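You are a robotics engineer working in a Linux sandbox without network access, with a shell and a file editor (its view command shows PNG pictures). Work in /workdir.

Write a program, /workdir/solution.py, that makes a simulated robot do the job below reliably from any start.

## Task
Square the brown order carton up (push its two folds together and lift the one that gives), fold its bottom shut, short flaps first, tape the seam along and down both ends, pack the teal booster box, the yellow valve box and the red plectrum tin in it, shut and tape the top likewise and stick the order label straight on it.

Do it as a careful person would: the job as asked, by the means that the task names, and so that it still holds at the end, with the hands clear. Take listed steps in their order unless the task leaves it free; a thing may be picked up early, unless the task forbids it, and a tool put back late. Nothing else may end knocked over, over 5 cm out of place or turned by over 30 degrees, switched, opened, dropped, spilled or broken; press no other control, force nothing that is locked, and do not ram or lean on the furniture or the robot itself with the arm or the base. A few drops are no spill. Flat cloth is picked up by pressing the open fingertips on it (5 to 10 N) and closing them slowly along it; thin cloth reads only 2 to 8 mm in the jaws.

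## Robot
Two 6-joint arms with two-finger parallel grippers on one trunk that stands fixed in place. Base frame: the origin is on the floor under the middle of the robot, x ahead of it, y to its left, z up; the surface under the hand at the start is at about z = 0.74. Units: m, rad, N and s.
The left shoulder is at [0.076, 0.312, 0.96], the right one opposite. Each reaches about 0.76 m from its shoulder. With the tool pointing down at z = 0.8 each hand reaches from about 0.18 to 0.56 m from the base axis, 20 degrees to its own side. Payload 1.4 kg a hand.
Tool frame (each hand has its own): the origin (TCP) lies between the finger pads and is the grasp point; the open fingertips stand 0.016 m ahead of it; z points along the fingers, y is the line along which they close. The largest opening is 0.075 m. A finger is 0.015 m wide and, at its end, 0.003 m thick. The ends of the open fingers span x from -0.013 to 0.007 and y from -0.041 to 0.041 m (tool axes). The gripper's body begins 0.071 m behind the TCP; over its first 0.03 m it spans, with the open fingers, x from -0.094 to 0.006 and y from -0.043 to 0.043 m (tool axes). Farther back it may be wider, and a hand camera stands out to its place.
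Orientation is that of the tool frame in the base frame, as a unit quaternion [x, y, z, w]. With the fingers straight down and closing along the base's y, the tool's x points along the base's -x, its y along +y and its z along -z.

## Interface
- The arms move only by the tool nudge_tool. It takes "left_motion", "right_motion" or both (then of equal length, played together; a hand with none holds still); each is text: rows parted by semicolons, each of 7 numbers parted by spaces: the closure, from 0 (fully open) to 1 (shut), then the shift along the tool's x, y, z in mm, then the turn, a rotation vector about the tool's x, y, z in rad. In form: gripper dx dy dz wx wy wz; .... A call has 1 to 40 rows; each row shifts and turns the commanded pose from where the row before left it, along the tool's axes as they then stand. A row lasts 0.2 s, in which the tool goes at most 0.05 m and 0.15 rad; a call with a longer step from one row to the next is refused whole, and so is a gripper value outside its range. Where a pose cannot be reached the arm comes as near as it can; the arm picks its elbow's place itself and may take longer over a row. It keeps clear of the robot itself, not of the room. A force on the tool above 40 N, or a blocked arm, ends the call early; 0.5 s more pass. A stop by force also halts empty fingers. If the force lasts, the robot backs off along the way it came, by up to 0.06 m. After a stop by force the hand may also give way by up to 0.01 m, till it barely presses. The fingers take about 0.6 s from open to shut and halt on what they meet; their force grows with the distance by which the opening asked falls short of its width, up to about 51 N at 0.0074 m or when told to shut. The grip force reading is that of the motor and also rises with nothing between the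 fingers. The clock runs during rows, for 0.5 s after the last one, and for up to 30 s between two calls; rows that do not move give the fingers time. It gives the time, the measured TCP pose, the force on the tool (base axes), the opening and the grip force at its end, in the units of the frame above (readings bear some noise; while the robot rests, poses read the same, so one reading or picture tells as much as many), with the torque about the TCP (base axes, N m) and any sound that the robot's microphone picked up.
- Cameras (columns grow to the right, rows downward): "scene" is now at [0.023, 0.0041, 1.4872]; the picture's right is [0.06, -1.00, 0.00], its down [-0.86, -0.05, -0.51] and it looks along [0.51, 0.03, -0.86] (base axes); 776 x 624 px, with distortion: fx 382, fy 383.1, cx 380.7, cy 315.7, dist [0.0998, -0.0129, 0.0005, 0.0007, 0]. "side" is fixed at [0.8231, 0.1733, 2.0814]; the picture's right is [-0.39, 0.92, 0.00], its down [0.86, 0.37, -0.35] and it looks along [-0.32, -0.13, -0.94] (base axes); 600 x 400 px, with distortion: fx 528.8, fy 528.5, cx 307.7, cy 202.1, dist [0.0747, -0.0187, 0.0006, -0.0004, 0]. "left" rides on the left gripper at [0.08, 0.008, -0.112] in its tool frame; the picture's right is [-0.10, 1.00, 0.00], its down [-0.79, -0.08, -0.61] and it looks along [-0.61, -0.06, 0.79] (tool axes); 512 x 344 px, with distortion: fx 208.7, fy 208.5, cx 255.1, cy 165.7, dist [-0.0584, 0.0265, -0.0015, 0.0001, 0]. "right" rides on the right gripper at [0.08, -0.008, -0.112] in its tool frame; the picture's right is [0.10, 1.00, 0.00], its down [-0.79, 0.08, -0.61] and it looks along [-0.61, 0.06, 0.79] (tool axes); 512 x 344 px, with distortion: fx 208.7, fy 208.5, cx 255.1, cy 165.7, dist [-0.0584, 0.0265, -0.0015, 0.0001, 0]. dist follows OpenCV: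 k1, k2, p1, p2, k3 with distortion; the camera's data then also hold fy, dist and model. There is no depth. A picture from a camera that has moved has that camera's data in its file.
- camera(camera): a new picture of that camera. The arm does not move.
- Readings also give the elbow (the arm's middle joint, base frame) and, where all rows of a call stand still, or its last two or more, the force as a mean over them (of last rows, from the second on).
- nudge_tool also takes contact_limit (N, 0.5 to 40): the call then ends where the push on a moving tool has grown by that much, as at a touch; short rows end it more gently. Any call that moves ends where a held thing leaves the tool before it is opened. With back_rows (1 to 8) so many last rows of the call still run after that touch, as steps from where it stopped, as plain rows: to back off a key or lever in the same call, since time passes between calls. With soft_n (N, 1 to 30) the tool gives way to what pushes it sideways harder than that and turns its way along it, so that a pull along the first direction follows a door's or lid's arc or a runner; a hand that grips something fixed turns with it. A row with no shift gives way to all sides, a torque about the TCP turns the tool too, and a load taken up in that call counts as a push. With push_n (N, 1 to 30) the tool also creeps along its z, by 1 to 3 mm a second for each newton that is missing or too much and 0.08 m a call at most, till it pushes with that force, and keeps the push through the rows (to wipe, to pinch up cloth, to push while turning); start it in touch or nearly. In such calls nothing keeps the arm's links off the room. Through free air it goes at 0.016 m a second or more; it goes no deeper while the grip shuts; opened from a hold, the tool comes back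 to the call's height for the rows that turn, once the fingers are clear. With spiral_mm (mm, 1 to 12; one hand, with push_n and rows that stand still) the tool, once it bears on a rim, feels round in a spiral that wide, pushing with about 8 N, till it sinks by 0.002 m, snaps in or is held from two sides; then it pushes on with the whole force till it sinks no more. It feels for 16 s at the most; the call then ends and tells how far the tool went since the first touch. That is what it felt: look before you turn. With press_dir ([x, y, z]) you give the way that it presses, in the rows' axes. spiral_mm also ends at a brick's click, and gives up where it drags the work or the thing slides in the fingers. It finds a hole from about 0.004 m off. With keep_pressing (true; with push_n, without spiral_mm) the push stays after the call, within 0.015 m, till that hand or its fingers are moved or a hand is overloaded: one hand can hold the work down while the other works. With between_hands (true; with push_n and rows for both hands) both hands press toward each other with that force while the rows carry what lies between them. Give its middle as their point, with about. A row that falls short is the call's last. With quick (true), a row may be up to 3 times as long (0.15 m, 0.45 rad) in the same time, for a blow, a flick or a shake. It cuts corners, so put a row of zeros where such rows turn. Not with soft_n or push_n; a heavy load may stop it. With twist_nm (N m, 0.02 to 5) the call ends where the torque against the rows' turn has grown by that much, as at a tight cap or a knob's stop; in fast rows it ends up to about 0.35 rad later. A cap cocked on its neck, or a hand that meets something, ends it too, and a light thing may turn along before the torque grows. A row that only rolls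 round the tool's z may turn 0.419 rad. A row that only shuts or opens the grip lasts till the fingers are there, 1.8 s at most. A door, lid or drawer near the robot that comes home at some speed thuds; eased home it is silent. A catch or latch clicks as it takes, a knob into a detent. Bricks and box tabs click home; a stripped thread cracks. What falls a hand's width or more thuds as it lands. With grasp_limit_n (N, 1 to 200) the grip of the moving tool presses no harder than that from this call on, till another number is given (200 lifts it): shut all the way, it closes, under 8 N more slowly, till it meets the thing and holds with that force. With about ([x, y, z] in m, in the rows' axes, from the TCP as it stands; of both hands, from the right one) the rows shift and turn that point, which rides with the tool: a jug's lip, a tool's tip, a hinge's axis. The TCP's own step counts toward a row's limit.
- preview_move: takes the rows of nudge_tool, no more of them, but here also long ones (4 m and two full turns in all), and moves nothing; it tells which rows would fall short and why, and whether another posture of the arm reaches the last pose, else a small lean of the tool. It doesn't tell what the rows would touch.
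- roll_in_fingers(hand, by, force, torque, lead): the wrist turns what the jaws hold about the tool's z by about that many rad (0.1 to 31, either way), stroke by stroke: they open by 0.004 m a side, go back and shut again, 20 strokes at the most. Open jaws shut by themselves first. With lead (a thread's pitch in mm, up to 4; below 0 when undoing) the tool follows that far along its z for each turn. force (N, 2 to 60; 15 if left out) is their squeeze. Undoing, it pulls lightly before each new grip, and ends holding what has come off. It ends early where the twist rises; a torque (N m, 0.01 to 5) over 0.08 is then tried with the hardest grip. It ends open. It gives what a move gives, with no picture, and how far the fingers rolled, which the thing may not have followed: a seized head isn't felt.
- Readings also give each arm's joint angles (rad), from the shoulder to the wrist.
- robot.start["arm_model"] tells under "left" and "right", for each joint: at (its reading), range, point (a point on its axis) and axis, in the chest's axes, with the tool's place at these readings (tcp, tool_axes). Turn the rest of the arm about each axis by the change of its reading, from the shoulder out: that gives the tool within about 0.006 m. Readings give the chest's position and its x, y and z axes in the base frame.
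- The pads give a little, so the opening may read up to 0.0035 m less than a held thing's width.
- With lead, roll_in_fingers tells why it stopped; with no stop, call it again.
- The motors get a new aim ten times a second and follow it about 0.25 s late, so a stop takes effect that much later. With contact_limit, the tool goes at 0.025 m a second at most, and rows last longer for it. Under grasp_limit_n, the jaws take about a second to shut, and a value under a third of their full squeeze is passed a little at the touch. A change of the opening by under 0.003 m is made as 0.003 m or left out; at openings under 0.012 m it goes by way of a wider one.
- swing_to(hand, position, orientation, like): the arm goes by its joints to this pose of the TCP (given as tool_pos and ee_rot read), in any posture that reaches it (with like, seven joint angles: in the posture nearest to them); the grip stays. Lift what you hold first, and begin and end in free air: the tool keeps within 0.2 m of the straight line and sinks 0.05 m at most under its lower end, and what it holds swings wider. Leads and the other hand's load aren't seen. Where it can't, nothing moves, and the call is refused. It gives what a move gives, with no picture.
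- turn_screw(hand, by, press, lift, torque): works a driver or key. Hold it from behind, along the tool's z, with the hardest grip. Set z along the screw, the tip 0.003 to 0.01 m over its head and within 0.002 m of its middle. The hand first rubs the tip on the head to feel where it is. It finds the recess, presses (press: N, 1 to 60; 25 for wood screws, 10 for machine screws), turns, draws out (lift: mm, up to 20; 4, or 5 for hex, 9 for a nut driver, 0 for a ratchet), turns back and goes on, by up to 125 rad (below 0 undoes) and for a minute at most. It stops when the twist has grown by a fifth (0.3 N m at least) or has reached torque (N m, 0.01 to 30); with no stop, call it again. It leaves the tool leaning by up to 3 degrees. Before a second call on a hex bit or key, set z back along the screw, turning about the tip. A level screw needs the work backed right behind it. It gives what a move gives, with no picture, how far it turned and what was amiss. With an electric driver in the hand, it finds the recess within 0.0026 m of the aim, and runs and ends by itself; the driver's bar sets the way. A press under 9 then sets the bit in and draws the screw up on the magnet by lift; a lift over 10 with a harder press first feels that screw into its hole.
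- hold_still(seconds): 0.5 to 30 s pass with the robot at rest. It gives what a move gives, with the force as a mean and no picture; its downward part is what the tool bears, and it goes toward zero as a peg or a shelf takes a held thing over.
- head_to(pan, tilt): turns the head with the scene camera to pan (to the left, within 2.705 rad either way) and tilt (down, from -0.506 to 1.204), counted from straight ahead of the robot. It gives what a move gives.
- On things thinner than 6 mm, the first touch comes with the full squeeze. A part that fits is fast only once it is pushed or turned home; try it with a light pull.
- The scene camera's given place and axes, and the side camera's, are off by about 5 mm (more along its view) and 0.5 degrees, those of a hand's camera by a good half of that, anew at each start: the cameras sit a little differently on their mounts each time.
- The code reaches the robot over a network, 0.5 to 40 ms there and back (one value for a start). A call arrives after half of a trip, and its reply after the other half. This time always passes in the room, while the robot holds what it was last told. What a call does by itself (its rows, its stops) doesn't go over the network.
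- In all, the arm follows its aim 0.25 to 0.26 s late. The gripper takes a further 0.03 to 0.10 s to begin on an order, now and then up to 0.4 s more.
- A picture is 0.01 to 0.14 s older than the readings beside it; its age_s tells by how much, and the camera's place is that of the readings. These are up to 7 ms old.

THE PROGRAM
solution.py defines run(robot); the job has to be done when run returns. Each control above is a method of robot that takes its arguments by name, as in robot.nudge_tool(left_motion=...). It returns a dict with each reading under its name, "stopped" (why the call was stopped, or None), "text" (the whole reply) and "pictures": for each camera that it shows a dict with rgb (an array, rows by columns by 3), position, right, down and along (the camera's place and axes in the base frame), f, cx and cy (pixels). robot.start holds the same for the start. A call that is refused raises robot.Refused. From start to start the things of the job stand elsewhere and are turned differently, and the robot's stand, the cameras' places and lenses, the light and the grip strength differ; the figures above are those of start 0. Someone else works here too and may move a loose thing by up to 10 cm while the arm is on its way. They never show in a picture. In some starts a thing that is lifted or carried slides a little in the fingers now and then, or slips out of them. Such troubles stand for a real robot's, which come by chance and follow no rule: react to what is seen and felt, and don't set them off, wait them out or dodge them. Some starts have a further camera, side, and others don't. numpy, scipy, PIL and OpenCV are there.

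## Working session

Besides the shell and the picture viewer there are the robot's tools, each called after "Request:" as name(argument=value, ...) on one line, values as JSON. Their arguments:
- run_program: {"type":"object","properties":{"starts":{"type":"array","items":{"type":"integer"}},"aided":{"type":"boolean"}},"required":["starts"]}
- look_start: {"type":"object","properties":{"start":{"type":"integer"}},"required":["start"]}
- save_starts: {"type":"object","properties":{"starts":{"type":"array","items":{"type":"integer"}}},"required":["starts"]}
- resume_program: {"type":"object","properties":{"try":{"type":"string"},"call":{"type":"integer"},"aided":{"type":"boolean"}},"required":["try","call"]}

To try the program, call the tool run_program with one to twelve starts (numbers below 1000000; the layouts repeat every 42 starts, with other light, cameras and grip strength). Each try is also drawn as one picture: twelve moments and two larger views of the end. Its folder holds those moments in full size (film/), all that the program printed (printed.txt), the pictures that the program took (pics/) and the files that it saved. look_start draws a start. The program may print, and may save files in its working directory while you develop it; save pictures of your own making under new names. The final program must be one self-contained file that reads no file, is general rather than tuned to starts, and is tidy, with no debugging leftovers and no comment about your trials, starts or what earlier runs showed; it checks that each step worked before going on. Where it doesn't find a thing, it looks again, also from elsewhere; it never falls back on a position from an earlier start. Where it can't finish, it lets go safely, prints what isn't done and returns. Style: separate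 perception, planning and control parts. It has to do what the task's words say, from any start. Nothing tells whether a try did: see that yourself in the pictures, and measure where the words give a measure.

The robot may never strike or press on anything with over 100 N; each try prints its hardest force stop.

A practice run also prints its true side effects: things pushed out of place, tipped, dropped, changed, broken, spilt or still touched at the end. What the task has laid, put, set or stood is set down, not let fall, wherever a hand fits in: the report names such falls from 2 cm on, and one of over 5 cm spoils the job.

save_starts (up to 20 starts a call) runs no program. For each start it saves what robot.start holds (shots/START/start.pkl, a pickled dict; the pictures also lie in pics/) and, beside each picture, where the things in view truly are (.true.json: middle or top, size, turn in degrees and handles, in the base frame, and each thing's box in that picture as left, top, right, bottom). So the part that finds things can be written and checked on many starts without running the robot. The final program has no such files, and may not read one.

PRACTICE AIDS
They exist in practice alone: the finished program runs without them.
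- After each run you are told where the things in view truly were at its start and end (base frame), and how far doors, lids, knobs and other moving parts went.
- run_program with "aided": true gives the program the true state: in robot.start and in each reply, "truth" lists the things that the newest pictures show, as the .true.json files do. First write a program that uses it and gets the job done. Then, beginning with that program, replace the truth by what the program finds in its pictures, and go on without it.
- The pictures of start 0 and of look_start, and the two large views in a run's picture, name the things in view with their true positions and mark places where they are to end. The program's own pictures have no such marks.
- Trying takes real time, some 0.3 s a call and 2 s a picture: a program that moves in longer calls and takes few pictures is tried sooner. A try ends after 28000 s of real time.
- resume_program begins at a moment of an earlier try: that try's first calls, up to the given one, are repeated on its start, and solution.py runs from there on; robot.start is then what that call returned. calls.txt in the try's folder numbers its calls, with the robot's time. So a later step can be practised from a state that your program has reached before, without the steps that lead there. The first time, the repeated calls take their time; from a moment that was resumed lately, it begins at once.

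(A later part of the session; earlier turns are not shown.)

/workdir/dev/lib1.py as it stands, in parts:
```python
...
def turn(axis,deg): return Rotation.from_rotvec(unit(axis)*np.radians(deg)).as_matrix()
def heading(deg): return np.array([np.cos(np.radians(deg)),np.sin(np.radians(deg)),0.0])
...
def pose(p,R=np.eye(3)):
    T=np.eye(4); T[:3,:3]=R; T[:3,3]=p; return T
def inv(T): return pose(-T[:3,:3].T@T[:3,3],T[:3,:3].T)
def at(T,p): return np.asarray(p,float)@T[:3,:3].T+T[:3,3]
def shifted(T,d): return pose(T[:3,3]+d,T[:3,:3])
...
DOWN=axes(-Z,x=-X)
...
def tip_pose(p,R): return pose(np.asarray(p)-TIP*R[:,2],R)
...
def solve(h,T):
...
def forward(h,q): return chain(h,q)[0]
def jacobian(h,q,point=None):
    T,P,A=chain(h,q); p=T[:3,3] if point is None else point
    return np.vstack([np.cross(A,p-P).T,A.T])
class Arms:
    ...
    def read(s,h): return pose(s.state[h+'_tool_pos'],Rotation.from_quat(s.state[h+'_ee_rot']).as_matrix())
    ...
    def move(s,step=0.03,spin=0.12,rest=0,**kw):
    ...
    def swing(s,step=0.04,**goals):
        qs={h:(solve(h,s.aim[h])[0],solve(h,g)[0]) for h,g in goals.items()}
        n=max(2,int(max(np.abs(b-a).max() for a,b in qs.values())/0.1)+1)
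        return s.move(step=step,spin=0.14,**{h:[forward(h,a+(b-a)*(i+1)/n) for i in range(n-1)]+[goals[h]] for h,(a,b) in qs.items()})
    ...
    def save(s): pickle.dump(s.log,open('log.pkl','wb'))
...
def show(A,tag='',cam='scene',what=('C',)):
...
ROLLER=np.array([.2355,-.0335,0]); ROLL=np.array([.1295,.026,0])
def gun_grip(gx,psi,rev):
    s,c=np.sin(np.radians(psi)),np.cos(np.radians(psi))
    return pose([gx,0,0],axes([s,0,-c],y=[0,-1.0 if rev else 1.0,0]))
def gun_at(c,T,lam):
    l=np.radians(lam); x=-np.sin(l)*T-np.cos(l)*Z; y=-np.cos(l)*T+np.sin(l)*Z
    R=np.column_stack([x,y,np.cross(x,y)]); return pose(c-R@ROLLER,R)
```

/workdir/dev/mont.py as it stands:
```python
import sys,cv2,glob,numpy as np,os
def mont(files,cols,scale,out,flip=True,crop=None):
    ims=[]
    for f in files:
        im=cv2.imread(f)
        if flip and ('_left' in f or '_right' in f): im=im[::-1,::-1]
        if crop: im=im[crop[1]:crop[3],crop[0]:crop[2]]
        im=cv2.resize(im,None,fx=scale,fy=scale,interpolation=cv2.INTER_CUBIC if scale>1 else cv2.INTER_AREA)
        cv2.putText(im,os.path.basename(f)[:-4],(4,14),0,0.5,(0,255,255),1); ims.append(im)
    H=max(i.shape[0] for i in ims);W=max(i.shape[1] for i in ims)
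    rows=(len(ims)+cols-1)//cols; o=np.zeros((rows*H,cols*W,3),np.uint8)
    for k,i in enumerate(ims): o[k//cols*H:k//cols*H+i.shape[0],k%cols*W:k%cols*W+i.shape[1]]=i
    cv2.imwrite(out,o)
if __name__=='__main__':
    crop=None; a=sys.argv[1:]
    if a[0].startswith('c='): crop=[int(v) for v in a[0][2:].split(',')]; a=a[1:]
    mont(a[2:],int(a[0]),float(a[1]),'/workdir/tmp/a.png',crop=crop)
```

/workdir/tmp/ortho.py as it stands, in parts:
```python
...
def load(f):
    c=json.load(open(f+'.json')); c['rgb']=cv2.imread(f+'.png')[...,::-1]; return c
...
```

View /workdir/tmp/a.png

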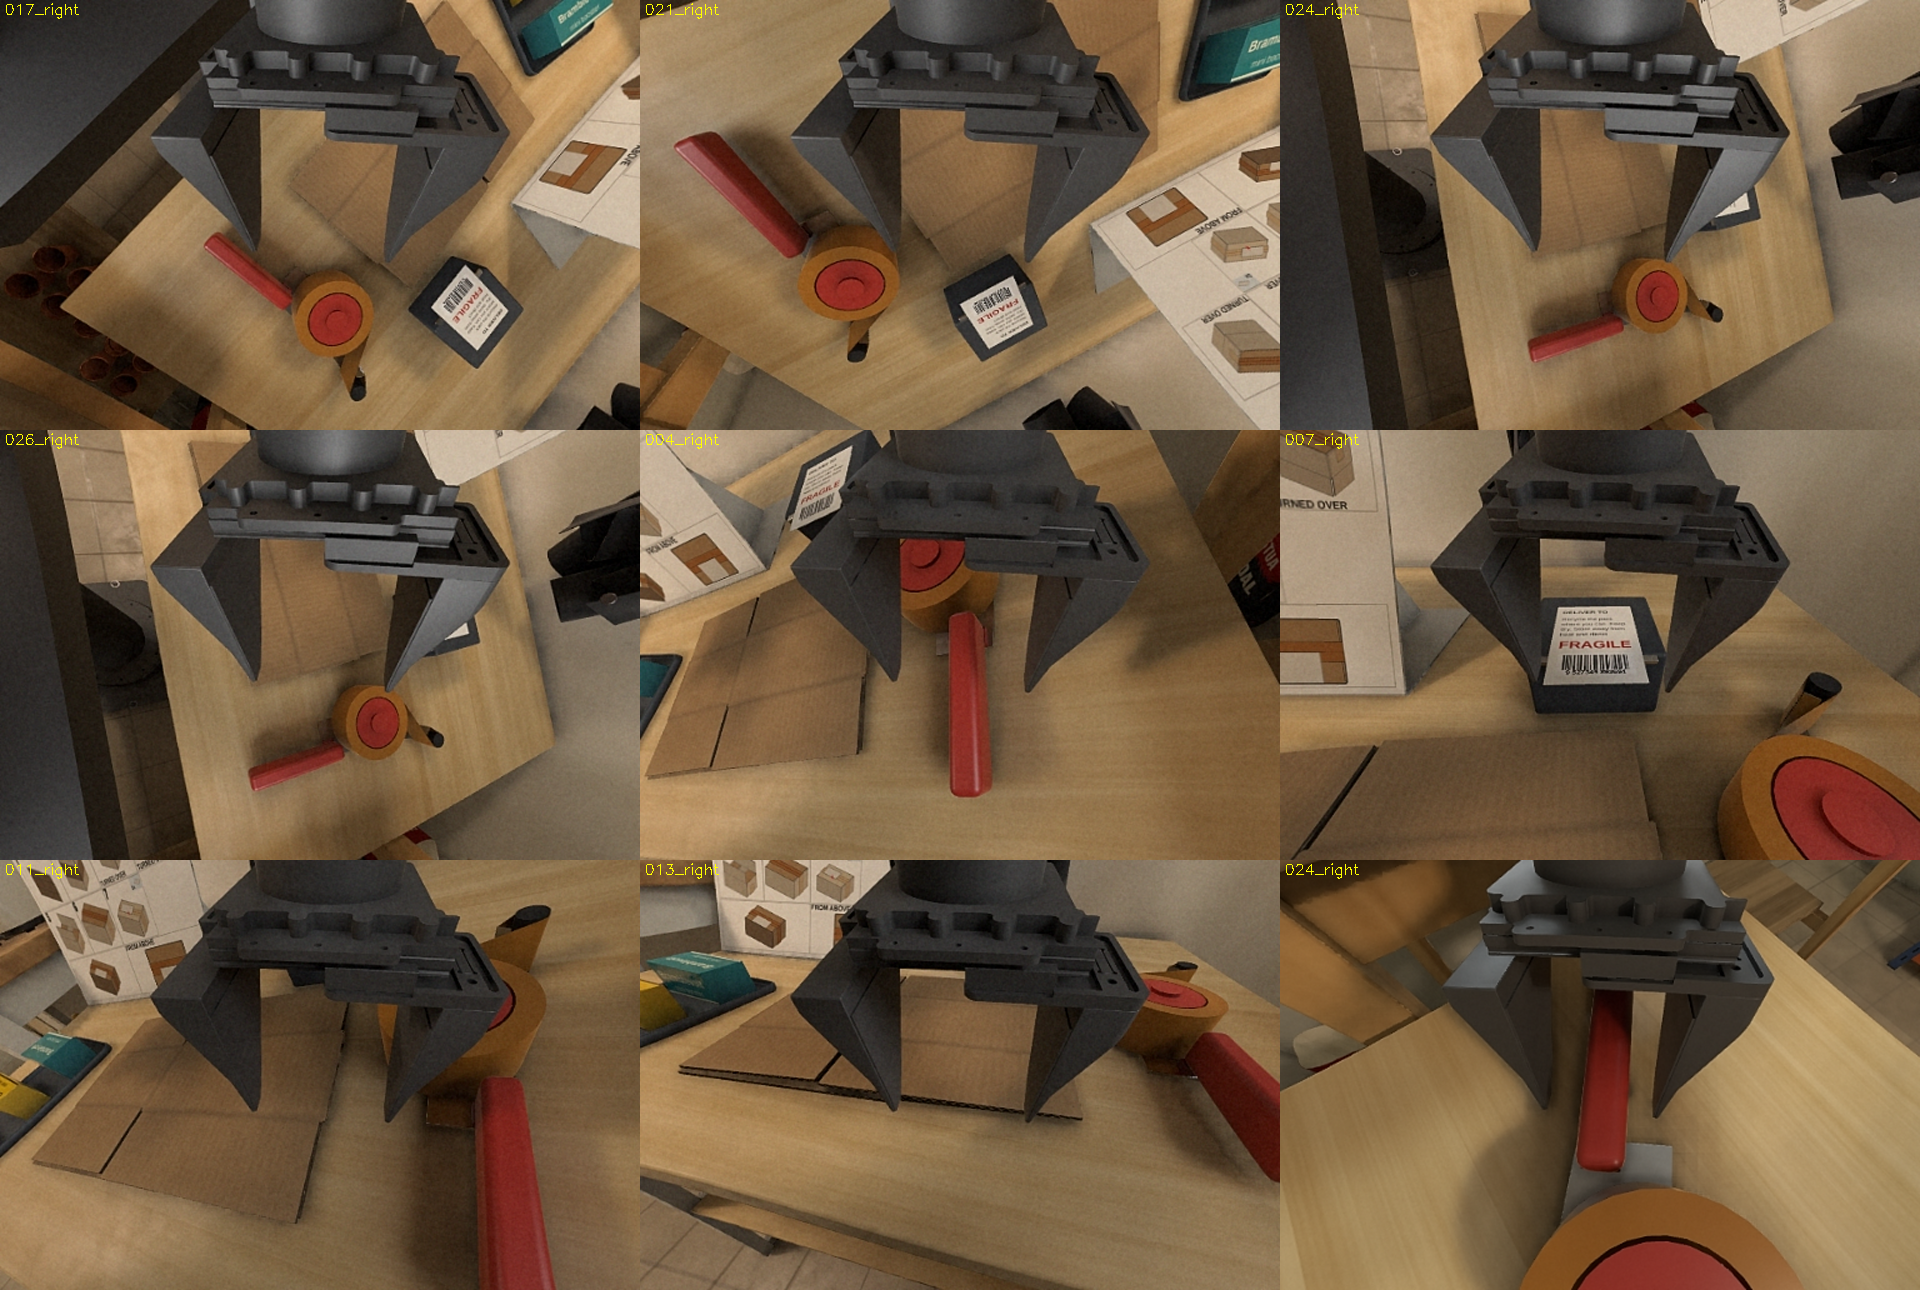

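```bash
cd /workdir; cat > tmp/z.py <<'E'
import cv2,numpy as np
L=[('runs/004_start2/pics/017_right.png',(220,210,340,330)),('runs/004_start2/pics/024_right.png',(250,190,370,310)),('runs/004_start2/pics/026_right.png',(250,185,370,305)),('runs/005_start2/pics/007_right.png',(360,170,480,290)),('runs/005_start2/pics/011_right.png',(340,10,460,130)),('runs/004_start2/pics/021_right.png',(110,175,230,295))]
ims=[]
for f,c in L:
    im=cv2.imread(f)[::-1,::-1][c[1]:c[3],c[0]:c[2]]
    im=(255*(im/255.)**0.7).astype(np.uint8)
    ims.append(cv2.resize(im,None,fx=4.5,fy=4.5,interpolation=cv2.INTER_CUBIC))
cv2.imwrite('tmp/a.png',np.vstack([np.hstack(ims[:3]),np.hstack(ims[3:])]))
E
python3 tmp/z.py
```

```text
(no output)
```

View /workdir/tmp/a.png

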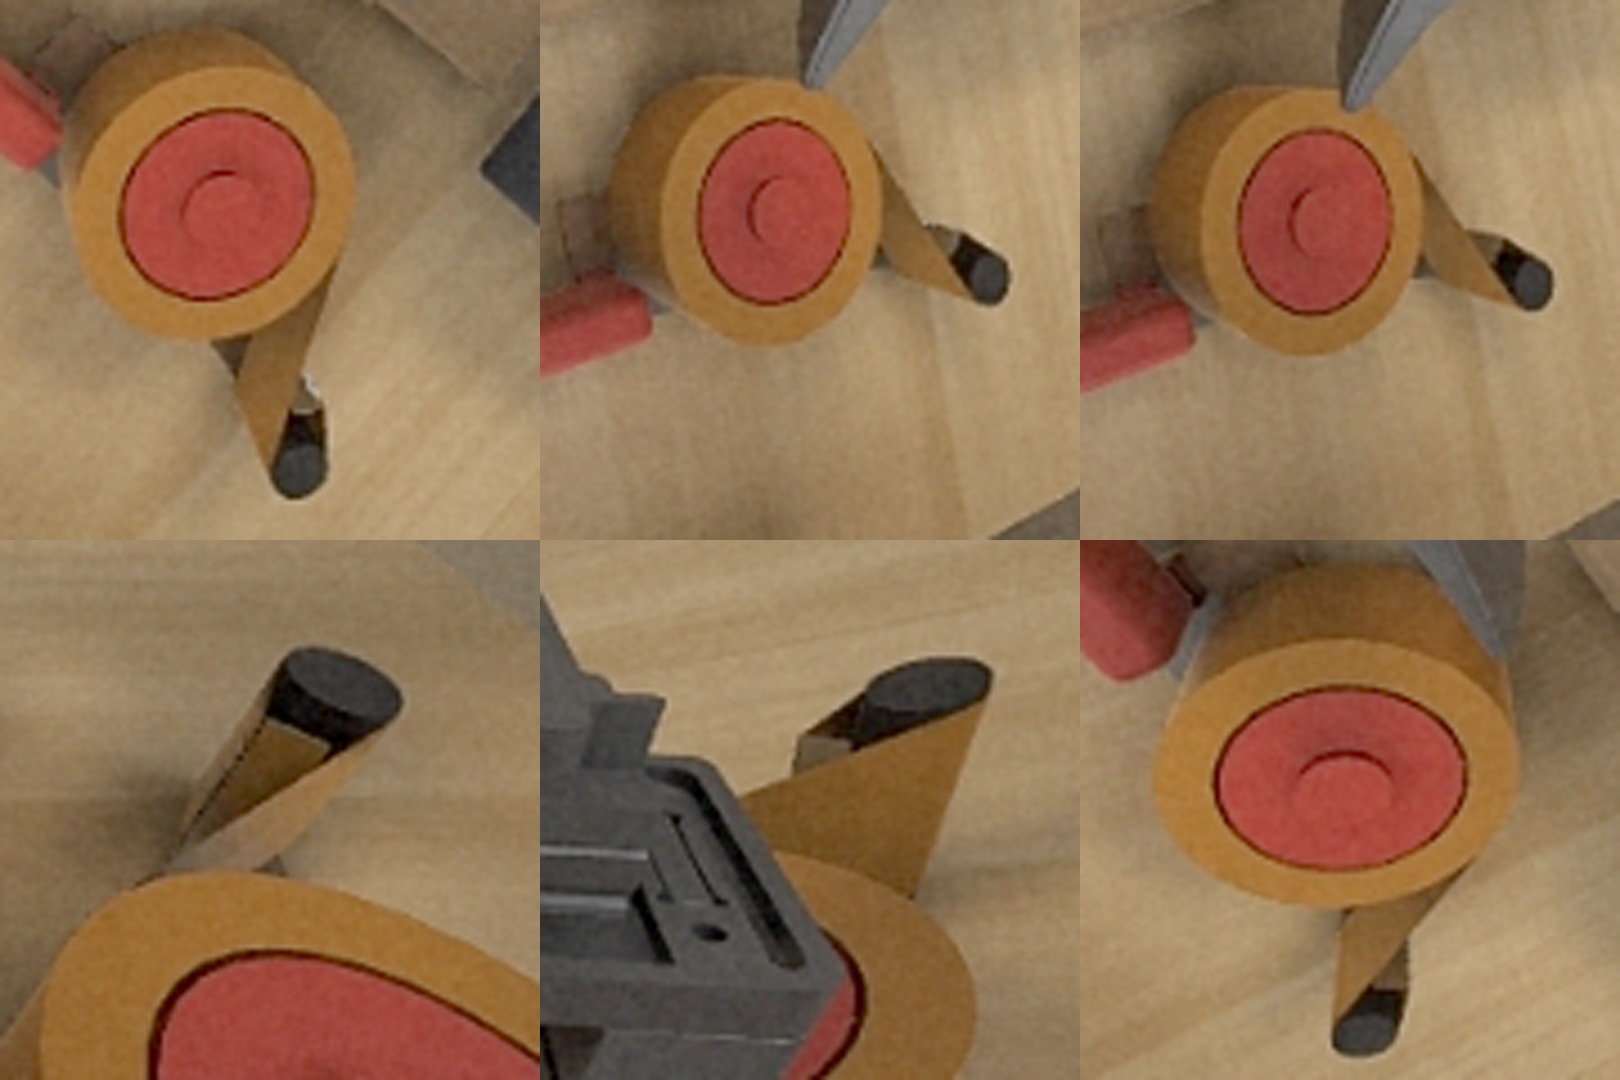

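```bash
cd /workdir; sed -n 34,52p runs/011_start8/calls.txt | cut -c1-120; cat > dev/e4.py <<'E'
def run(robot):
    A=Arms(robot)
    try: job(A,robot)
    finally: A.save()
def job(A,robot):
    rev=gun_grip(0.025,20,True); T=heading(170)
    A.aim['left']=tip_pose([0.42,0.08,0.715],turn(Y,-20)@DOWN)
    def go(dx,dz,tag,**kw):
        G=shifted(A.aim['right'],T*dx+dz*Z)
        A.move(right=G,step=0.012,spin=0.08,rest=2,**kw)
        g=A.read('right')@inv(rev)
        print(tag,'roller',at(g,ROLLER),'axis',g[:3,2],'x',g[:3,0],[l for l in A.state['text'].split('\n') if not l.startswith(('left','right','t:','chest','head'))])
        show(A,tag,what=['red tape gun'])
    go(0,-0.03,'press'); go(0,-0.03,'press'); go(0,-0.03,'press'); go(0.05,0,'roll'); go(0.05,0,'roll'); go(0.0,0.15,'lift')
E
cd dev; cat lib1.py e4.py > ../solution.py
```

```text
34 52.4 s camera
35 53.7 s nudge_tool
36 53.7 s camera
37 54.9 s nudge_tool
38 54.9 s camera
39 56.4 s nudge_tool
40 56.4 s camera
41 58.2 s nudge_tool
42 58.2 s camera
43 60.1 s nudge_tool
44 60.1 s camera
```

Request:
resume_program(try="011_start8", call=43, aided=true)

```text
start 8: the program ran to its end; ended at 72 s after 12 calls; force stops 0; side effects: mo carton back is still touched; mo carton left bottom is still touched; mo gun is still touched; picture: runs/013_start8/film.png
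truly, at the start (base frame, m): brown order carton middle [0.465, 0.09, 0.742], turned -90.0 degrees; teal booster box middle [0.403, 0.35, 0.765], turned -90.0 degrees; brown order carton inside top [0.42, 0.09, 0.818], turned -90.0 degrees; yellow valve box middle [0.486, 0.35, 0.764], turned -90.0 degrees; red plectrum tin middle [0.568, 0.35, 0.755], turned -90.0 degrees; order label middle [0.669, -0.15, 0.815], turned -90.0 degrees; brown order carton back bottom flap middle [0.376, -0.06, 0.751], turned to 0.0 degrees (shut 90.0, open 0.0); brown order carton front bottom flap middle [0.376, 0.09, 0.742], turned to 0.0 degrees (shut 90.0, open 0.0); brown order carton left bottom flap middle [0.38, 0.125, 0.748], turned to 0.0 degrees (shut 90.0, open 0.0); brown order carton back wall middle [0.465, -0.06, 0.751], turned to 178.0 degrees (shut 90.0, open 0.0); order tray middle [0.485, 0.35, 0.746], turned -90.0 degrees; brown order carton left wall middle [0.465, 0.125, 0.748], turned to 2.0 degrees (shut 90.0, open 0.0); brown order carton back top flap middle [0.554, -0.06, 0.751], turned to 0.0 degrees (shut 90.0, open 0.0); brown order carton left top flap middle [0.55, 0.125, 0.748], turned to 0.0 degrees (shut 90.0, open 0.0); brown order carton front top flap middle [0.554, 0.09, 0.742], turned to 0.0 degrees (shut 90.0, open 0.0); red tape gun middle [0.496, -0.3, 0.769], turned 0.0 degrees
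truly, at the end (base frame, m): brown order carton middle [0.467, 0.089, 0.742], turned -90.0 degrees; teal booster box middle [0.403, 0.35, 0.765], turned -90.0 degrees; brown order carton inside top [0.423, 0.089, 0.818], turned -90.0 degrees; yellow valve box middle [0.486, 0.35, 0.764], turned -90.0 degrees; red plectrum tin middle [0.568, 0.35, 0.755], turned -90.0 degrees; order label middle [0.669, -0.15, 0.815], turned -90.0 degrees; brown order carton front bottom flap middle [0.378, 0.089, 0.742], turned to 0.1 degrees (shut 90.0, open 0.0); brown order carton left bottom flap middle [0.382, 0.125, 0.748], turned to 0.2 degrees (shut 90.0, open 0.0); brown order carton left wall middle [0.467, 0.124, 0.748], turned to 2.0 degrees (shut 90.0, open 0.0); red tape gun middle [0.307, -0.059, 0.981], turned -17.0 degrees; brown order carton front top flap middle [0.556, 0.089, 0.742], turned to 0.0 degrees (shut 90.0, open 0.0); brown order carton back bottom flap middle [0.378, -0.06, 0.75], turned to 0.4 degrees (shut 90.0, open 0.0); brown order carton left top flap middle [0.552, 0.124, 0.748], turned to 0.0 degrees (shut 90.0, open 0.0); brown order carton back wall middle [0.467, -0.061, 0.751], turned to 178.0 degrees (shut 90.0, open 0.0); brown order carton back top flap middle [0.555, -0.061, 0.751], turned to 0.0 degrees (shut 90.0, open 0.0); lantern kit board middle [0.465, -0.01, 0.549], turned -90.0 degrees
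truly, parts that move: brown order carton back bottom flap turns from 90 (shut) to 0 (open) degrees: 0 at the start, 0 to 0.4 on the way, 0.4 at the end; brown order carton front bottom flap turns from 90 (shut) to 0 (open) degrees: 0 at the start, 0 to 0.1 on the way, 0.1 at the end; brown order carton left bottom flap turns from 90 (shut) to 0 (open) degrees: 0 at the start, 0 to 0.2 on the way, 0.2 at the end; brown order carton back wall turns from 90 (shut) to 0 (open) degrees: 178 at the start, 178 to 178 on the way, 178 at the end; brown order carton left wall turns from 90 (shut) to 0 (open) degrees: 2 at the start, 2 to 2 on the way, 2 at the end; brown order carton back top flap turns from 90 (shut) to 0 (open) degrees: 0 at the start, 0 to 0 on the way, 0 at the end; brown order carton left top flap turns from 90 (shut) to 0 (open) degrees: 0 at the start, 0 to 0 on the way, 0 at the end; brown order carton front top flap turns from 90 (shut) to 0 (open) degrees: 0 at the start, 0 to 0 on the way, 0 at the end
press roller [ 0.428 -0.061  0.779] axis [-0.137 -0.991 -0.013] x [ 0.383 -0.04  -0.923] []
press t 61.7 red tape [0.416, -0.068, 0.924] -10.0 89  FL [-6.3, 2.9, 18.5] FR [1.1, -2.4, 0.3]
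press roller [ 0.45  -0.052  0.77 ] axis [-0.137 -0.99  -0.046] x [ 0.44  -0.019 -0.898] []
press t 63.2 red tape [0.431, -0.062, 0.915] -6.0 91  FL [-5.1, 2.2, 19.3] FR [0.9, -0.8, 2.9]
press roller [ 0.486 -0.038  0.771] axis [-0.121 -0.988 -0.092] x [ 0.532  0.014 -0.846] []
press t 64.8 red tape [0.452, -0.054, 0.913] -1.0 94  FL [-6.0, 2.7, 18.8] FR [-0.1, 0.6, 4.4]
roll roller [ 0.455 -0.027  0.772] axis [-0.108 -0.989 -0.099] x [ 0.581  0.018 -0.813] []
roll t 66.8 red tape [0.413, -0.043, 0.911] 0.0 94  FL [-4.7, 2.9, 18.5] FR [5.6, 1.0, 0.4]
roll roller [ 0.408 -0.012  0.773] axis [-0.103 -0.988 -0.118] x [ 0.592  0.034 -0.805] []
roll t 68.7 red tape [0.365, -0.031, 0.91] 1.0 95  FL [-4.8, 2.4, 18.6] FR [4.3, 1.3, 0.8]
lift roller [ 0.318 -0.056  0.837] axis [-0.128 -0.991  0.027] x [ 0.382 -0.075 -0.921] []
lift t 72.3 red tape [0.307, -0.059, 0.981] -17.0 86  FL [-4.2, 3.0, 18.5] FR [1.4, -0.1, -8.6]
```

```bash
cd /workdir; ls runs/013_start8/pics; python3 dev/mont.py c=400,250,560,410 3 3.2 runs/013_start8/pics/0[4-9]*_scene.png
```

```text
055_scene.json
055_scene.png
057_scene.json
057_scene.png
059_scene.json
059_scene.png
061_scene.json
061_scene.png
063_scene.json
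063_scene.png
065_scene.json
065_scene.png
```

View /workdir/tmp/a.png

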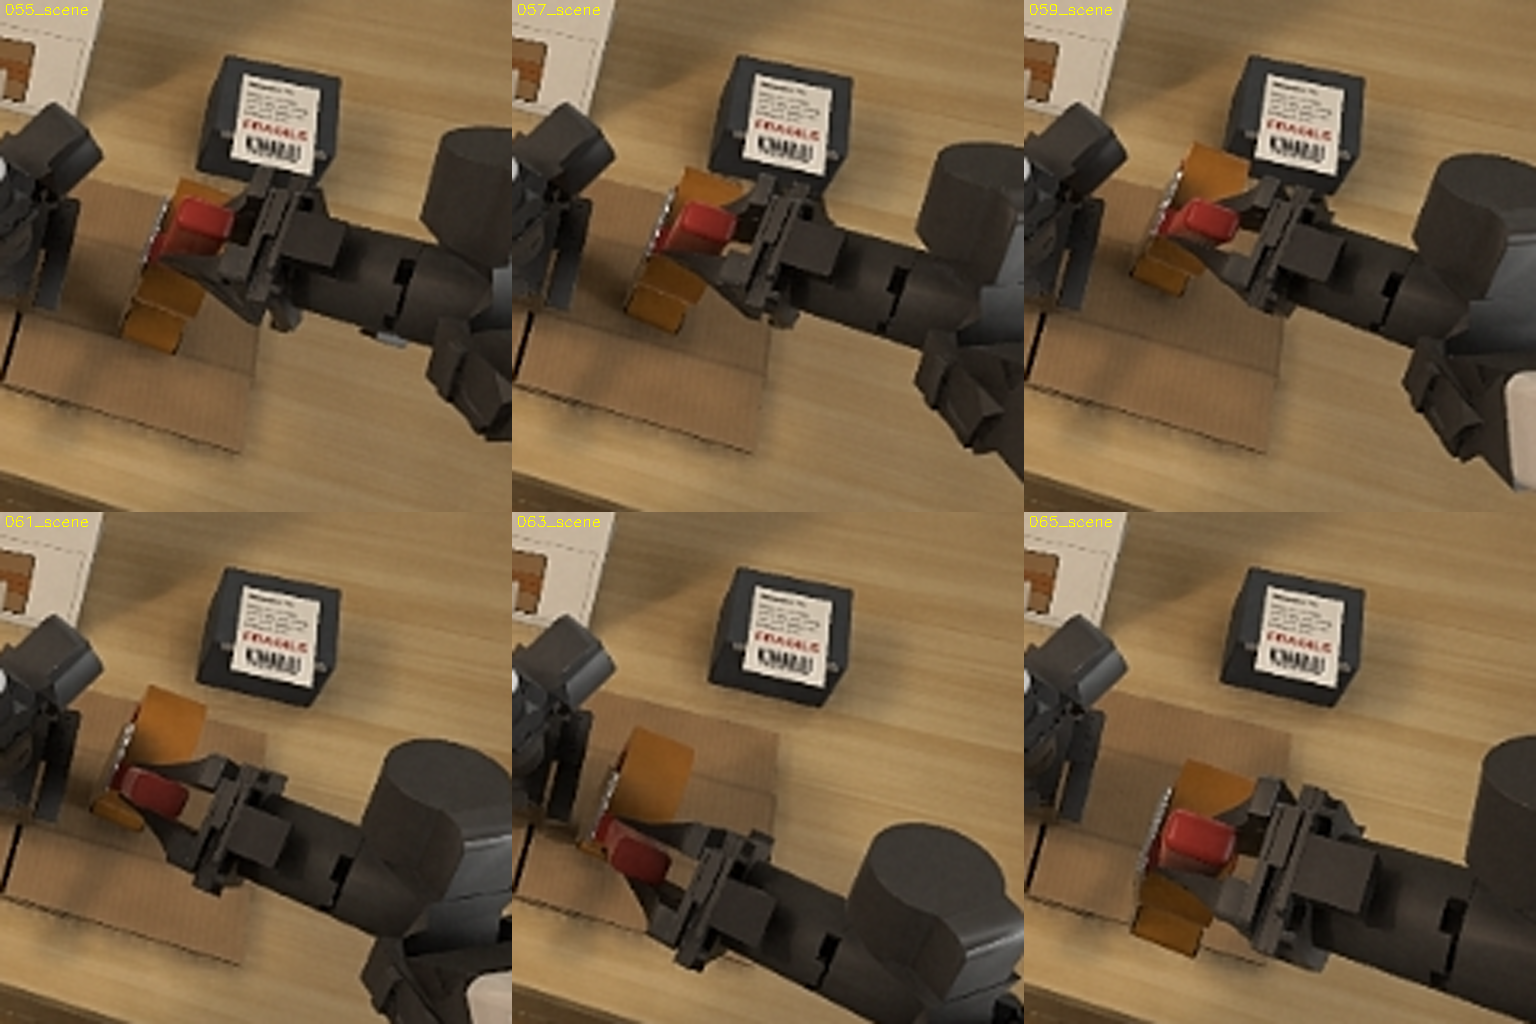

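```bash
cd /workdir; cat dev/stiff.py; cat > dev/stiff2.py <<'E'
import sys,pickle,numpy as np
exec(open('/workdir/dev/lib1.py').read())
for f in sys.argv[1:]:
    L=pickle.load(open(f,'rb'))
    for l in L:
        if l['tag']!='ok': continue
        for h in ('right',):
            s=l['state']; q=np.delete(s[h+'_joint angles'],2); qa,m=solve(h,l['aim'][h])
            T=pose(s[h+'_tool_pos'],Rotation.from_quat(s[h+'_ee_rot']).as_matrix()); qr=solve(h,T)[0]
            w=np.r_[s[h+'_wrist_force'],s[h+'_moment']]
            tau=-jacobian(h,qr).T@w
            print('%.0f'%s['t'],'dq',qa-qr,'tau',np.round(tau,2),'k',np.round(tau/(qa-qr)),np.abs(qr-q).max().round(3))
E
python3 dev/stiff2.py runs/011_start8/log.pkl runs/013_start8/log.pkl | tail -22
```

```text
import pickle,sys
from lib1 import *
L=[l for f in sys.argv[1:] for l in pickle.load(open(f,'rb')) if l['tag']=='ok']
rows=[]
for l in L:
    for h in HANDS:
        st=l['state']; q=np.delete(st[h+'_joint angles'],2); qc=solve(h,l['aim'][h])[0]
        tau=jacobian(h,q).T@np.r_[st[h+'_wrist_force'],st[h+'_moment']]
        rows.append(np.r_[q-qc,tau])
rows=np.array(rows)
for j in range(6):
    d,t=rows[:,j],rows[:,6+j]; k=(d@t)/(d@d); print(j,'kp',round(k,1),'res',(t-k*d).std().round(3),'range',d.min().round(3),d.max().round(3))
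28 dq [-0.004  0.017  0.013  0.002 -0.013  0.01 ] tau [-0.32  1.14  0.69  0.14  0.29  0.05] k [ 84.  67.  51.  71. -23.   5.] 0.002
30 dq [-0.004  0.017  0.014 -0.001 -0.013  0.01 ] tau [-0.09  1.25  0.69  0.13  0.09  0.05] k [  20.   75.   50. -123.   -7.    6.] 0.002
32 dq [-0.002 -0.045 -0.026  0.011 -0.05  -0.004] tau [-0.02 -2.69 -1.87 -0.08 -0.91 -0.05] k [ 9. 59. 71. -7. 18. 13.] 0.002
41 dq [ 0.005 -0.047  0.001 -0.052 -0.046 -0.011] tau [ 1.87 -1.15  1.14  1.25 -1.07  0.25] k [399.  24. 966. -24.  23. -23.] 0.002
43 dq [ 0.006 -0.051 -0.002 -0.084 -0.039 -0.033] tau [ 1.48 -1.72  0.44  0.68 -1.01  0.05] k [ 230.   34. -192.   -8.   26.   -1.] 0.002
44 dq [ 0.007 -0.049 -0.011 -0.09  -0.04  -0.032] tau [ 1.27 -1.56  0.13  0.35 -0.9  -0.04] k [190.  32. -11.  -4.  22.   1.] 0.004
45 dq [ 0.005 -0.052 -0.018 -0.087 -0.037 -0.036] tau [ 1.23 -2.52 -1.21 -0.3  -0.95 -0.13] k [224.  49.  68.   4.  26.   4.] 0.002
46 dq [ 0.005 -0.05  -0.021 -0.087 -0.034 -0.032] tau [ 1.19 -2.28 -0.91 -0.17 -0.86 -0.14] k [229.  46.  44.   2.  26.   4.] 0.001
49 dq [ 0.004 -0.046 -0.023 -0.084 -0.036 -0.034] tau [ 1.33 -2.24 -0.89 -0.15 -0.9  -0.13] k [324.  48.  38.   2.  25.   4.] 0.002
50 dq [ 0.004 -0.046 -0.024 -0.083 -0.035 -0.033] tau [ 1.07 -2.34 -0.89 -0.15 -0.84 -0.15] k [259.  51.  37.   2.  24.   5.] 0.003
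52 dq [ 0.004 -0.012 -0.008 -0.101 -0.034 -0.032] tau [ 0.51 -0.41 -0.32 -0.29 -0.13 -0.27] k [129.  35.  40.   3.   4.   9.] 0.002
54 dq [ 0.004 -0.007 -0.007 -0.104 -0.035 -0.033] tau [ 0.72 -0.1   0.08 -0.14 -0.22 -0.26] k [189.  14. -11.   1.   6.   8.] 0.001
55 dq [ 0.002  0.001 -0.009 -0.092 -0.035 -0.033] tau [ 0.8  -0.03 -0.14 -0.26 -0.14 -0.31] k [345. -25.  16.   3.   4.   9.] 0.002
56 dq [ 0.009 -0.031  0.006 -0.034  0.002  0.004] tau [ 1.38 -0.84  0.92  0.4  -0.88  0.22] k [ 160.   28.  149.  -12. -403.   58.] 0.001
58 dq [ 0.007 -0.019  0.011 -0.036  0.004  0.015] tau [ 1.27 -0.66  1.03  0.4  -0.81  0.22] k [ 185.   34.   96.  -11. -182.   14.] 0.002
60 dq [ 0.007 -0.037 -0.038 -0.064 -0.002 -0.011] tau [-0.09 -3.22 -3.55 -1.49 -0.36 -0.17] k [-13.  88.  94.  23. 193.  16.] 0.003
62 dq [-0.     0.022  0.042 -0.048 -0.    -0.004] tau [ 0.94 -0.15 -0.11 -0.19 -0.22 -0.15] k [-2003.    -7.    -3.     4.  1366.    41.] 0.003
63 dq [-0.001  0.036  0.061 -0.016 -0.003 -0.003] tau [ 0.54  0.81  0.98  0.3  -0.14 -0.11] k [-405.   22.   16.  -19.   44.   35.] 0.002
65 dq [-0.003  0.047  0.084  0.049 -0.     0.014] tau [-0.14  1.56  1.53  0.67  0.09  0.01] k [  55.   33.   18.   14. -366.    1.] 0.001
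67 dq [0.007 0.009 0.084 0.091 0.002 0.083] tau [ 1.13  0.36  1.79  0.76 -0.72  0.52] k [ 157.   42.   21.    8. -377.    6.] 0.002
69 dq [ 0.017 -0.016  0.077  0.126  0.008  0.113] tau [ 0.77  0.51  1.64  0.74 -0.48  0.53] k [ 46. -31.  21.   6. -63.   5.] 0.002
72 dq [-0.019  0.021 -0.046 -0.005 -0.023  0.031] tau [ 0.33 -2.61 -3.61 -1.46 -0.34 -0.14] k [ -18. -125.   78.  274.   15.   -5.] 0.002
```

```bash
cd /workdir; cat > dev/e5.py <<'E'
def run(robot):
    A=Arms(robot)
    try: job(A,robot)
    finally: A.save()
def job(A,robot):
    A.closure['right']=1
    for R,p in [(turn(Y,-40)@DOWN,[0.42,-0.42,0.74]),(turn(X,40)@DOWN,[0.40,-0.42,0.74]),(turn(X,35)@turn(Z,90)@DOWN,[0.38,-0.42,0.74])]:
        p=np.array(p)
        A.swing(right=tip_pose(p+0.08*Z,R)); A.move(right=tip_pose(p,R),rest=3)
        for d in ([0,0,-.02],[0,0,-.04],[0,0,-.06],[0.015,0,-.06],[0,0.015,-.06],[-0.015,0,-.06],[0,-0.015,-.06],[0,0,-.04],[0,0,-0.02],[0,0,0.0],[0,0,0.06]):
            A.move(right=tip_pose(p+d,R),step=0.01,rest=8)
E
cd dev; cat lib1.py e5.py > ../solution.py
```

```text
(no output)
```

Request:
run_program(starts=[8])

```text
start 8: the program ran to its end; ended at 91 s after 39 calls; force stops 10, the hardest at 52 N; side effects: none; picture: runs/014_start8/film.png
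truly, at the start (base frame, m): brown order carton middle [0.465, 0.09, 0.742], turned -90.0 degrees; teal booster box middle [0.403, 0.35, 0.765], turned -90.0 degrees; brown order carton inside top [0.42, 0.09, 0.818], turned -90.0 degrees; yellow valve box middle [0.486, 0.35, 0.764], turned -90.0 degrees; red plectrum tin middle [0.568, 0.35, 0.755], turned -90.0 degrees; order label middle [0.669, -0.15, 0.815], turned -90.0 degrees; brown order carton back bottom flap middle [0.376, -0.06, 0.751], turned to 0.0 degrees (shut 90.0, open 0.0); brown order carton front bottom flap middle [0.376, 0.09, 0.742], turned to 0.0 degrees (shut 90.0, open 0.0); brown order carton left bottom flap middle [0.38, 0.125, 0.748], turned to 0.0 degrees (shut 90.0, open 0.0); brown order carton back wall middle [0.465, -0.06, 0.751], turned to 178.0 degrees (shut 90.0, open 0.0); order tray middle [0.485, 0.35, 0.746], turned -90.0 degrees; brown order carton left wall middle [0.465, 0.125, 0.748], turned to 2.0 degrees (shut 90.0, open 0.0); brown order carton back top flap middle [0.554, -0.06, 0.751], turned to 0.0 degrees (shut 90.0, open 0.0); brown order carton left top flap middle [0.55, 0.125, 0.748], turned to 0.0 degrees (shut 90.0, open 0.0); brown order carton front top flap middle [0.554, 0.09, 0.742], turned to 0.0 degrees (shut 90.0, open 0.0); red tape gun middle [0.496, -0.3, 0.769], turned 0.0 degrees
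truly, at the end (base frame, m): brown order carton middle [0.465, 0.09, 0.742], turned -90.0 degrees; teal booster box middle [0.403, 0.35, 0.765], turned -90.0 degrees; brown order carton inside top [0.42, 0.09, 0.818], turned -90.0 degrees; yellow valve box middle [0.486, 0.35, 0.764], turned -90.0 degrees; red plectrum tin middle [0.568, 0.35, 0.755], turned -90.0 degrees; order label middle [0.669, -0.15, 0.815], turned -90.0 degrees; red tape gun middle [0.496, -0.3, 0.769], turned 0.0 degrees; cress seedling middle [0.25, -0.62, 0.913], turned 80.0 degrees; brown order carton left bottom flap middle [0.38, 0.125, 0.748], turned to 0.0 degrees (shut 90.0, open 0.0); brown order carton front bottom flap middle [0.376, 0.09, 0.742], turned to 0.0 degrees (shut 90.0, open 0.0); order tray middle [0.485, 0.35, 0.746], turned -90.0 degrees; heated propagator warmth selector middle [0.45, -0.721, 0.894], turned to 0.0 degrees (shut 0.0, open 150.0); brown order carton left wall middle [0.465, 0.125, 0.748], turned to 2.0 degrees (shut 90.0, open 0.0); brown order carton right wall middle [0.465, -0.095, 0.744], turned to 2.0 degrees (shut 90.0, open 0.0); brown order carton left top flap middle [0.55, 0.125, 0.748], turned to 0.0 degrees (shut 90.0, open 0.0); brown order carton back bottom flap middle [0.376, -0.06, 0.751], turned to 0.0 degrees (shut 90.0, open 0.0)
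truly, parts that move: brown order carton back bottom flap turns from 90 (shut) to 0 (open) degrees: 0 at the start, 0 to 0 on the way, 0 at the end; brown order carton front bottom flap turns from 90 (shut) to 0 (open) degrees: 0 at the start, 0 to 0 on the way, 0 at the end; brown order carton left bottom flap turns from 90 (shut) to 0 (open) degrees: 0 at the start, 0 to 0 on the way, 0 at the end; brown order carton back wall turns from 90 (shut) to 0 (open) degrees: 178 at the start, 178 to 178 on the way, 178 at the end; brown order carton left wall turns from 90 (shut) to 0 (open) degrees: 2 at the start, 2 to 2 on the way, 2 at the end; brown order carton back top flap turns from 90 (shut) to 0 (open) degrees: 0 at the start, 0 to 0 on the way, 0 at the end; brown order carton left top flap turns from 90 (shut) to 0 (open) degrees: 0 at the start, 0 to 0 on the way, 0 at the end; brown order carton front top flap turns from 90 (shut) to 0 (open) degrees: 0 at the start, 0 to 0 on the way, 0 at the end
se is now the measured one
  ! stopped in row 5 (right hand): the force on the tool passed its limit at 49 N (the readings are from after the stop); the commanded pose is now the measured one
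  ! stopped in row 5 (right hand): the force on the tool passed its limit at 48 N (the readings are from after the stop); the commanded pose is now the measured one
  ! stopped in row 5 (right hand): the force on the tool passed its limit at 46 N (the readings are from after the stop); the commanded pose is now the measured one
  ! stopped in row 5 (right hand): the force on the tool passed its limit at 50 N (the readings are from after the stop); the commanded pose is now the measured one
  ! stopped in row 4 (right hand): the force on the tool passed its limit at 52 N (the readings are from after the stop); the commanded pose is now the measured one
  ! stopped in row 5 (right hand): the arm was blocked (forearm on something outside); the commanded pose is now the measured one
  ! stopped in row 13 (right hand): the arm was blocked (forearm on something outside); the commanded pose is now the measured one
  ! stopped in row 11 (right hand): the arm was blocked (forearm on something outside); the commanded pose is now the measured one
  ! stopped in row 3 (right hand): the arm was blocked (forearm on something outside); the commanded pose is now the measured one
  ! out of reach right -0.135 [-0.532  0.607  1.667  1.209  1.054 -2.194]
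  ! out of reach right -0.135 [-0.532  0.656  1.704  1.123  1.054 -2.194]
  ! out of reach right -0.135 [-0.532  0.801  1.748  0.935  1.054 -2.194]
  ! stopped in row 4 (right hand): the force on the tool passed its limit at 41 N (the readings are from after the stop); the commanded pose is now the measured one
  ! out of reach right -0.135 [-0.532  0.88   1.748  0.855  1.054 -2.194]
  ! out of reach right -0.135 [-0.532  0.908  1.744  0.83   1.054 -2.194]
  ! out of reach right -0.124 [-0.522  0.952  1.705  0.821  1.051 -2.183]
  ! out of reach right -0.108 [-0.508  0.949  1.71   0.81   1.046 -2.167]
  ! out of reach right -0.158 [-0.554  0.909  1.807  0.779  1.061 -2.217]
  ! out of reach right -0.172 [-0.566  0.961  1.687  0.853  1.066 -2.231]
  ! out of reach right -0.16 [-0.555  0.934  1.708  0.853  1.062 -2.219]
  ! out of reach right -0.135 [-0.532  0.853  1.749  0.881  1.054 -2.194]
  ! out of reach right -0.135 [-0.532  0.809  1.749  0.925  1.054 -2.194]
  ! out of reach right -0.135 [-0.532  0.755  1.741  0.987  1.054 -2.194]
```

```bash
cd /workdir; head -12 runs/014_start8/printed.txt | cut -c1-150; python3 dev/stiff2.py runs/014_start8/log.pkl | cut -c1-170
```

```text
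  ! stopped in row 4 (right hand): the force on the tool passed its limit at 45 N (the readings are from after the stop); the commanded pose is now th
  ! stopped in row 5 (right hand): the force on the tool passed its limit at 48 N (the readings are from after the stop); the commanded pose is now th
  ! stopped in row 5 (right hand): the force on the tool passed its limit at 52 N (the readings are from after the stop); the commanded pose is now th
  ! stopped in row 5 (right hand): the force on the tool passed its limit at 48 N (the readings are from after the stop); the commanded pose is now th
  ! stopped in row 5 (right hand): the force on the tool passed its limit at 49 N (the readings are from after the stop); the commanded pose is now th
  ! stopped in row 5 (right hand): the force on the tool passed its limit at 48 N (the readings are from after the stop); the commanded pose is now th
  ! stopped in row 5 (right hand): the force on the tool passed its limit at 46 N (the readings are from after the stop); the commanded pose is now th
  ! stopped in row 5 (right hand): the force on the tool passed its limit at 50 N (the readings are from after the stop); the commanded pose is now th
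  ! stopped in row 4 (right hand): the force on the tool passed its limit at 52 N (the readings are from after the stop); the commanded pose is now th
  ! stopped in row 5 (right hand): the arm was blocked (forearm on something outside); the commanded pose is now the measured one
  ! stopped in row 13 (right hand): the arm was blocked (forearm on something outside); the commanded pose is now the measured one
  ! stopped in row 11 (right hand): the arm was blocked (forearm on something outside); the commanded pose is now the measured one
3 dq [-0.011 -0.02   0.006 -0.032 -0.027 -0.031] tau [-0.07 -0.04  1.47  0.87 -0.03 -0.04] k [  6.   2. 262. -27.   1.   1.] 0.002
5 dq [-0.002  0.044  0.002 -0.075 -0.001 -0.01 ] tau [ 0.52  4.34  0.34 -0.11  0.18 -0.12] k [-285.   99.  207.    2. -178.   12.] 0.001
20 dq [ 0.019  0.039 -0.021 -0.025  0.041 -0.02 ] tau [ 1.24  3.38 -2.33 -1.21  0.12 -0.19] k [ 66.  87. 111.  49.   3.   9.] 0.003
23 dq [ 0.005 -0.021 -0.024  0.025  0.01  -0.002] tau [ 0.3  -0.92 -0.45 -0.08 -0.16  0.01] k [ 66.  44.  19.  -3. -15.  -3.] 0.001
27 dq [-0.006  0.027 -0.034  0.044 -0.018 -0.01 ] tau [-1.14 -0.7  -2.51 -2.09 -0.01 -0.31] k [206. -26.  74. -48.   1.  30.] 0.001
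29 dq [-0.003  0.082  0.014 -0.073 -0.003 -0.004] tau [-1.48  1.59 -2.29 -3.5   0.34 -0.59] k [ 502.   19. -162.   48.  -99.  132.] 0.002
32 dq [-0.003  0.117  0.025 -0.121  0.006 -0.004] tau [-1.58  3.44 -1.92 -4.26  0.74 -0.79] k [542.  29. -78.  35. 128. 199.] 0.004
43 dq [ 0.002  0.156  0.072 -0.162  0.041 -0.009] tau [-1.51 11.29  3.8  -2.    0.55 -0.22] k [-739.   72.   53.   12.   14.   25.] 0.002
46 dq [-0.037  0.156  0.077 -0.131  0.054 -0.031] tau [-2.12 13.13  5.49 -0.78  1.18 -0.01] k [57. 84. 71.  6. 22.  0.] 0.003
50 dq [-0.021  0.136  0.049 -0.1    0.043 -0.001] tau [-3.14  7.28  1.17 -2.95  1.07 -0.45] k [150.  53.  24.  29.  25. 412.] 0.001
53 dq [-0.022  0.094  0.057 -0.062  0.042 -0.001] tau [-1.65  9.89  5.17  0.06  0.43  0.18] k [  75.  105.   91.   -1.   10. -132.] 0.001
56 dq [-0.023  0.059  0.048 -0.012  0.041 -0.   ] tau [-1.83  6.99  4.25  0.61  0.45  0.2 ] k [   80.   119.    89.   -52.    11. -1666.] 0.004
59 dq [-0.003 -0.037  0.011  0.042  0.005  0.004] tau [0.29 0.75 2.08 1.81 0.26 0.27] k [-93. -20. 195.  43.  48.  72.] 0.002
63 dq [ 0.007 -0.051  0.036 -0.041 -0.019 -0.194] tau [ 0.78  1.69  1.81  0.77 -0.22 -0.22] k [104. -33.  50. -19.  12.   1.] 0.001
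65 dq [-0.019  0.109  0.054 -0.17  -0.12  -0.257] tau [-1.39 11.25  4.58 -1.39 -1.5  -1.18] k [ 72. 104.  86.   8.  12.   5.] 0.002
68 dq [-0.033  0.225  0.04  -0.256 -0.166 -0.269] tau [-1.11  9.32  3.74 -1.15 -1.34 -1.17] k [33. 41. 94.  5.  8.  4.] 0.001
70 dq [-0.037  0.266  0.024 -0.294 -0.19  -0.272] tau [-2.04 11.48  4.12 -1.67 -1.63 -1.35] k [ 55.  43. 171.   6.   9.   5.] 0.002
73 dq [-0.028  0.257  0.011 -0.315 -0.212 -0.295] tau [-2.06 10.69  2.59 -2.59 -1.56 -1.74] k [ 73.  42. 244.   8.   7.   6.] 0.003
75 dq [-0.021  0.248  0.041 -0.27  -0.245 -0.282] tau [-1.01 11.13  4.86 -0.75 -2.04 -1.35] k [ 49.  45. 118.   3.   8.   5.] 0.002
76 dq [-0.069  0.258  0.035 -0.24  -0.229 -0.307] tau [-2.65 11.19  4.88 -0.65 -1.56 -1.29] k [ 38.  43. 140.   3.   7.   4.] 0.001
79 dq [-0.081  0.266 -0.006 -0.276 -0.224 -0.322] tau [-3.65 10.41  2.24 -2.56 -1.5  -1.51] k [  45.   39. -394.    9.    7.    5.] 0.002
82 dq [-0.05   0.208  0.041 -0.255 -0.232 -0.287] tau [-1.3   8.8   3.64 -0.89 -1.67 -1.18] k [26. 42. 89.  3.  7.  4.] 0.001
84 dq [-0.046  0.161  0.044 -0.208 -0.212 -0.28 ] tau [-0.32  5.99  2.08 -0.82 -1.41 -0.99] k [ 7. 37. 47.  4.  7.  4.] 0.001
87 dq [-0.041  0.12   0.046 -0.175 -0.176 -0.256] tau [ 0.34  3.    0.47 -0.8  -1.01 -0.79] k [-8. 25. 10.  5.  6.  3.] 0.001
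91 dq [-0.054  0.024  0.084 -0.109 -0.064 -0.195] tau [ 0.08 -0.91 -0.55  0.16 -0.28 -0.01] k [ -2. -38.  -7.  -1.   4.   0.] 0.001
```

```bash
cd /workdir
cat >> dev/lib1.py <<'E'
KP=np.array([80,80,80,10,10,10.])
def effort(A,h,point):
    q=solve(h,A.read(h))[0]
    return np.linalg.solve(jacobian(h,q,point).T,KP*(solve(h,A.aim[h])[0]-q))
def loaded(h,G,point,w):
    q=solve(h,G)[0]
    return forward(h,q+jacobian(h,q,point).T@w/KP)
E
cat > dev/e6.py <<'E'
def run(robot):
    A=Arms(robot)
    try: job(A,robot)
    finally: A.save()
def job(A,robot):
    rev=gun_grip(0.025,20,True); T=heading(180)
    A.closure['left']=0
    A.move(left=shifted(A.aim['left'],0.15*Z)); A.swing(left=pose([0.28,0.45,0.97],DOWN))
    def roller(): return at(A.read('right')@inv(rev),ROLLER)
    def go(c,lam,f=None,tag='',reps=1):
        for i in range(reps):
            c=np.array(c,float); r=roller(); w=effort(A,'right',r)
            if f is not None: w[2]=4.5-f; c[2]=r[2]
            A.move(right=loaded('right',gun_at(c,T,lam)@rev,c,w),step=0.015,spin=0.08)
        g=A.read('right')@inv(rev)
        print(tag,'roller',roller(),'axis',g[:3,2],'x',g[:3,0],'w',w,[l for l in A.state['text'].split('\n') if not l.startswith(('left','right','t:','chest','head'))])
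        show(A,tag,what=['C','red tape gun'])
    A.swing(right=gun_at(np.array([0.47,0.125,0.84]),T,30)@rev)
    go([0.47,0.125,0.80],30,tag='near',reps=2); go([0.47,0.125,0.77],30,tag='near',reps=1)
    go([0.47,0.125,0],30,8,'press',2); go([0.47,0.125,0],30,14,'press',2)
    for x in (0.455,0.44,0.42,0.40): go([x,0.125,0],30,12,'roll',1)
    go([0.39,0.125,0],30,0,'ease'); go([0.37,0.125,0.84],30,None,'lift')
E
cd dev; cat lib1.py e6.py > ../solution.py; python3 -c "
exec(open('lib1.py').read())
rev=gun_grip(0.025,20,True)
for x in (.47,.40):
  print(solve('right',gun_at(np.array([x,0.125,0.76]),heading(180),30)@rev))
"; sed -n 28,34p ../runs/011_start8/calls.txt
```

```text
(array([ 0.784,  0.386,  1.988, -0.441,  0.995, -0.754]), np.float64(0.9597121261494002))
(array([ 0.923,  0.237,  2.203, -0.535,  1.126, -0.699]), np.float64(0.8510065873214234))
28 45.0 s nudge_tool
29 45.8 s nudge_tool
30 45.8 s camera
31 48.7 s nudge_tool
32 50.4 s nudge_tool
33 52.4 s nudge_tool
34 52.4 s camera
```

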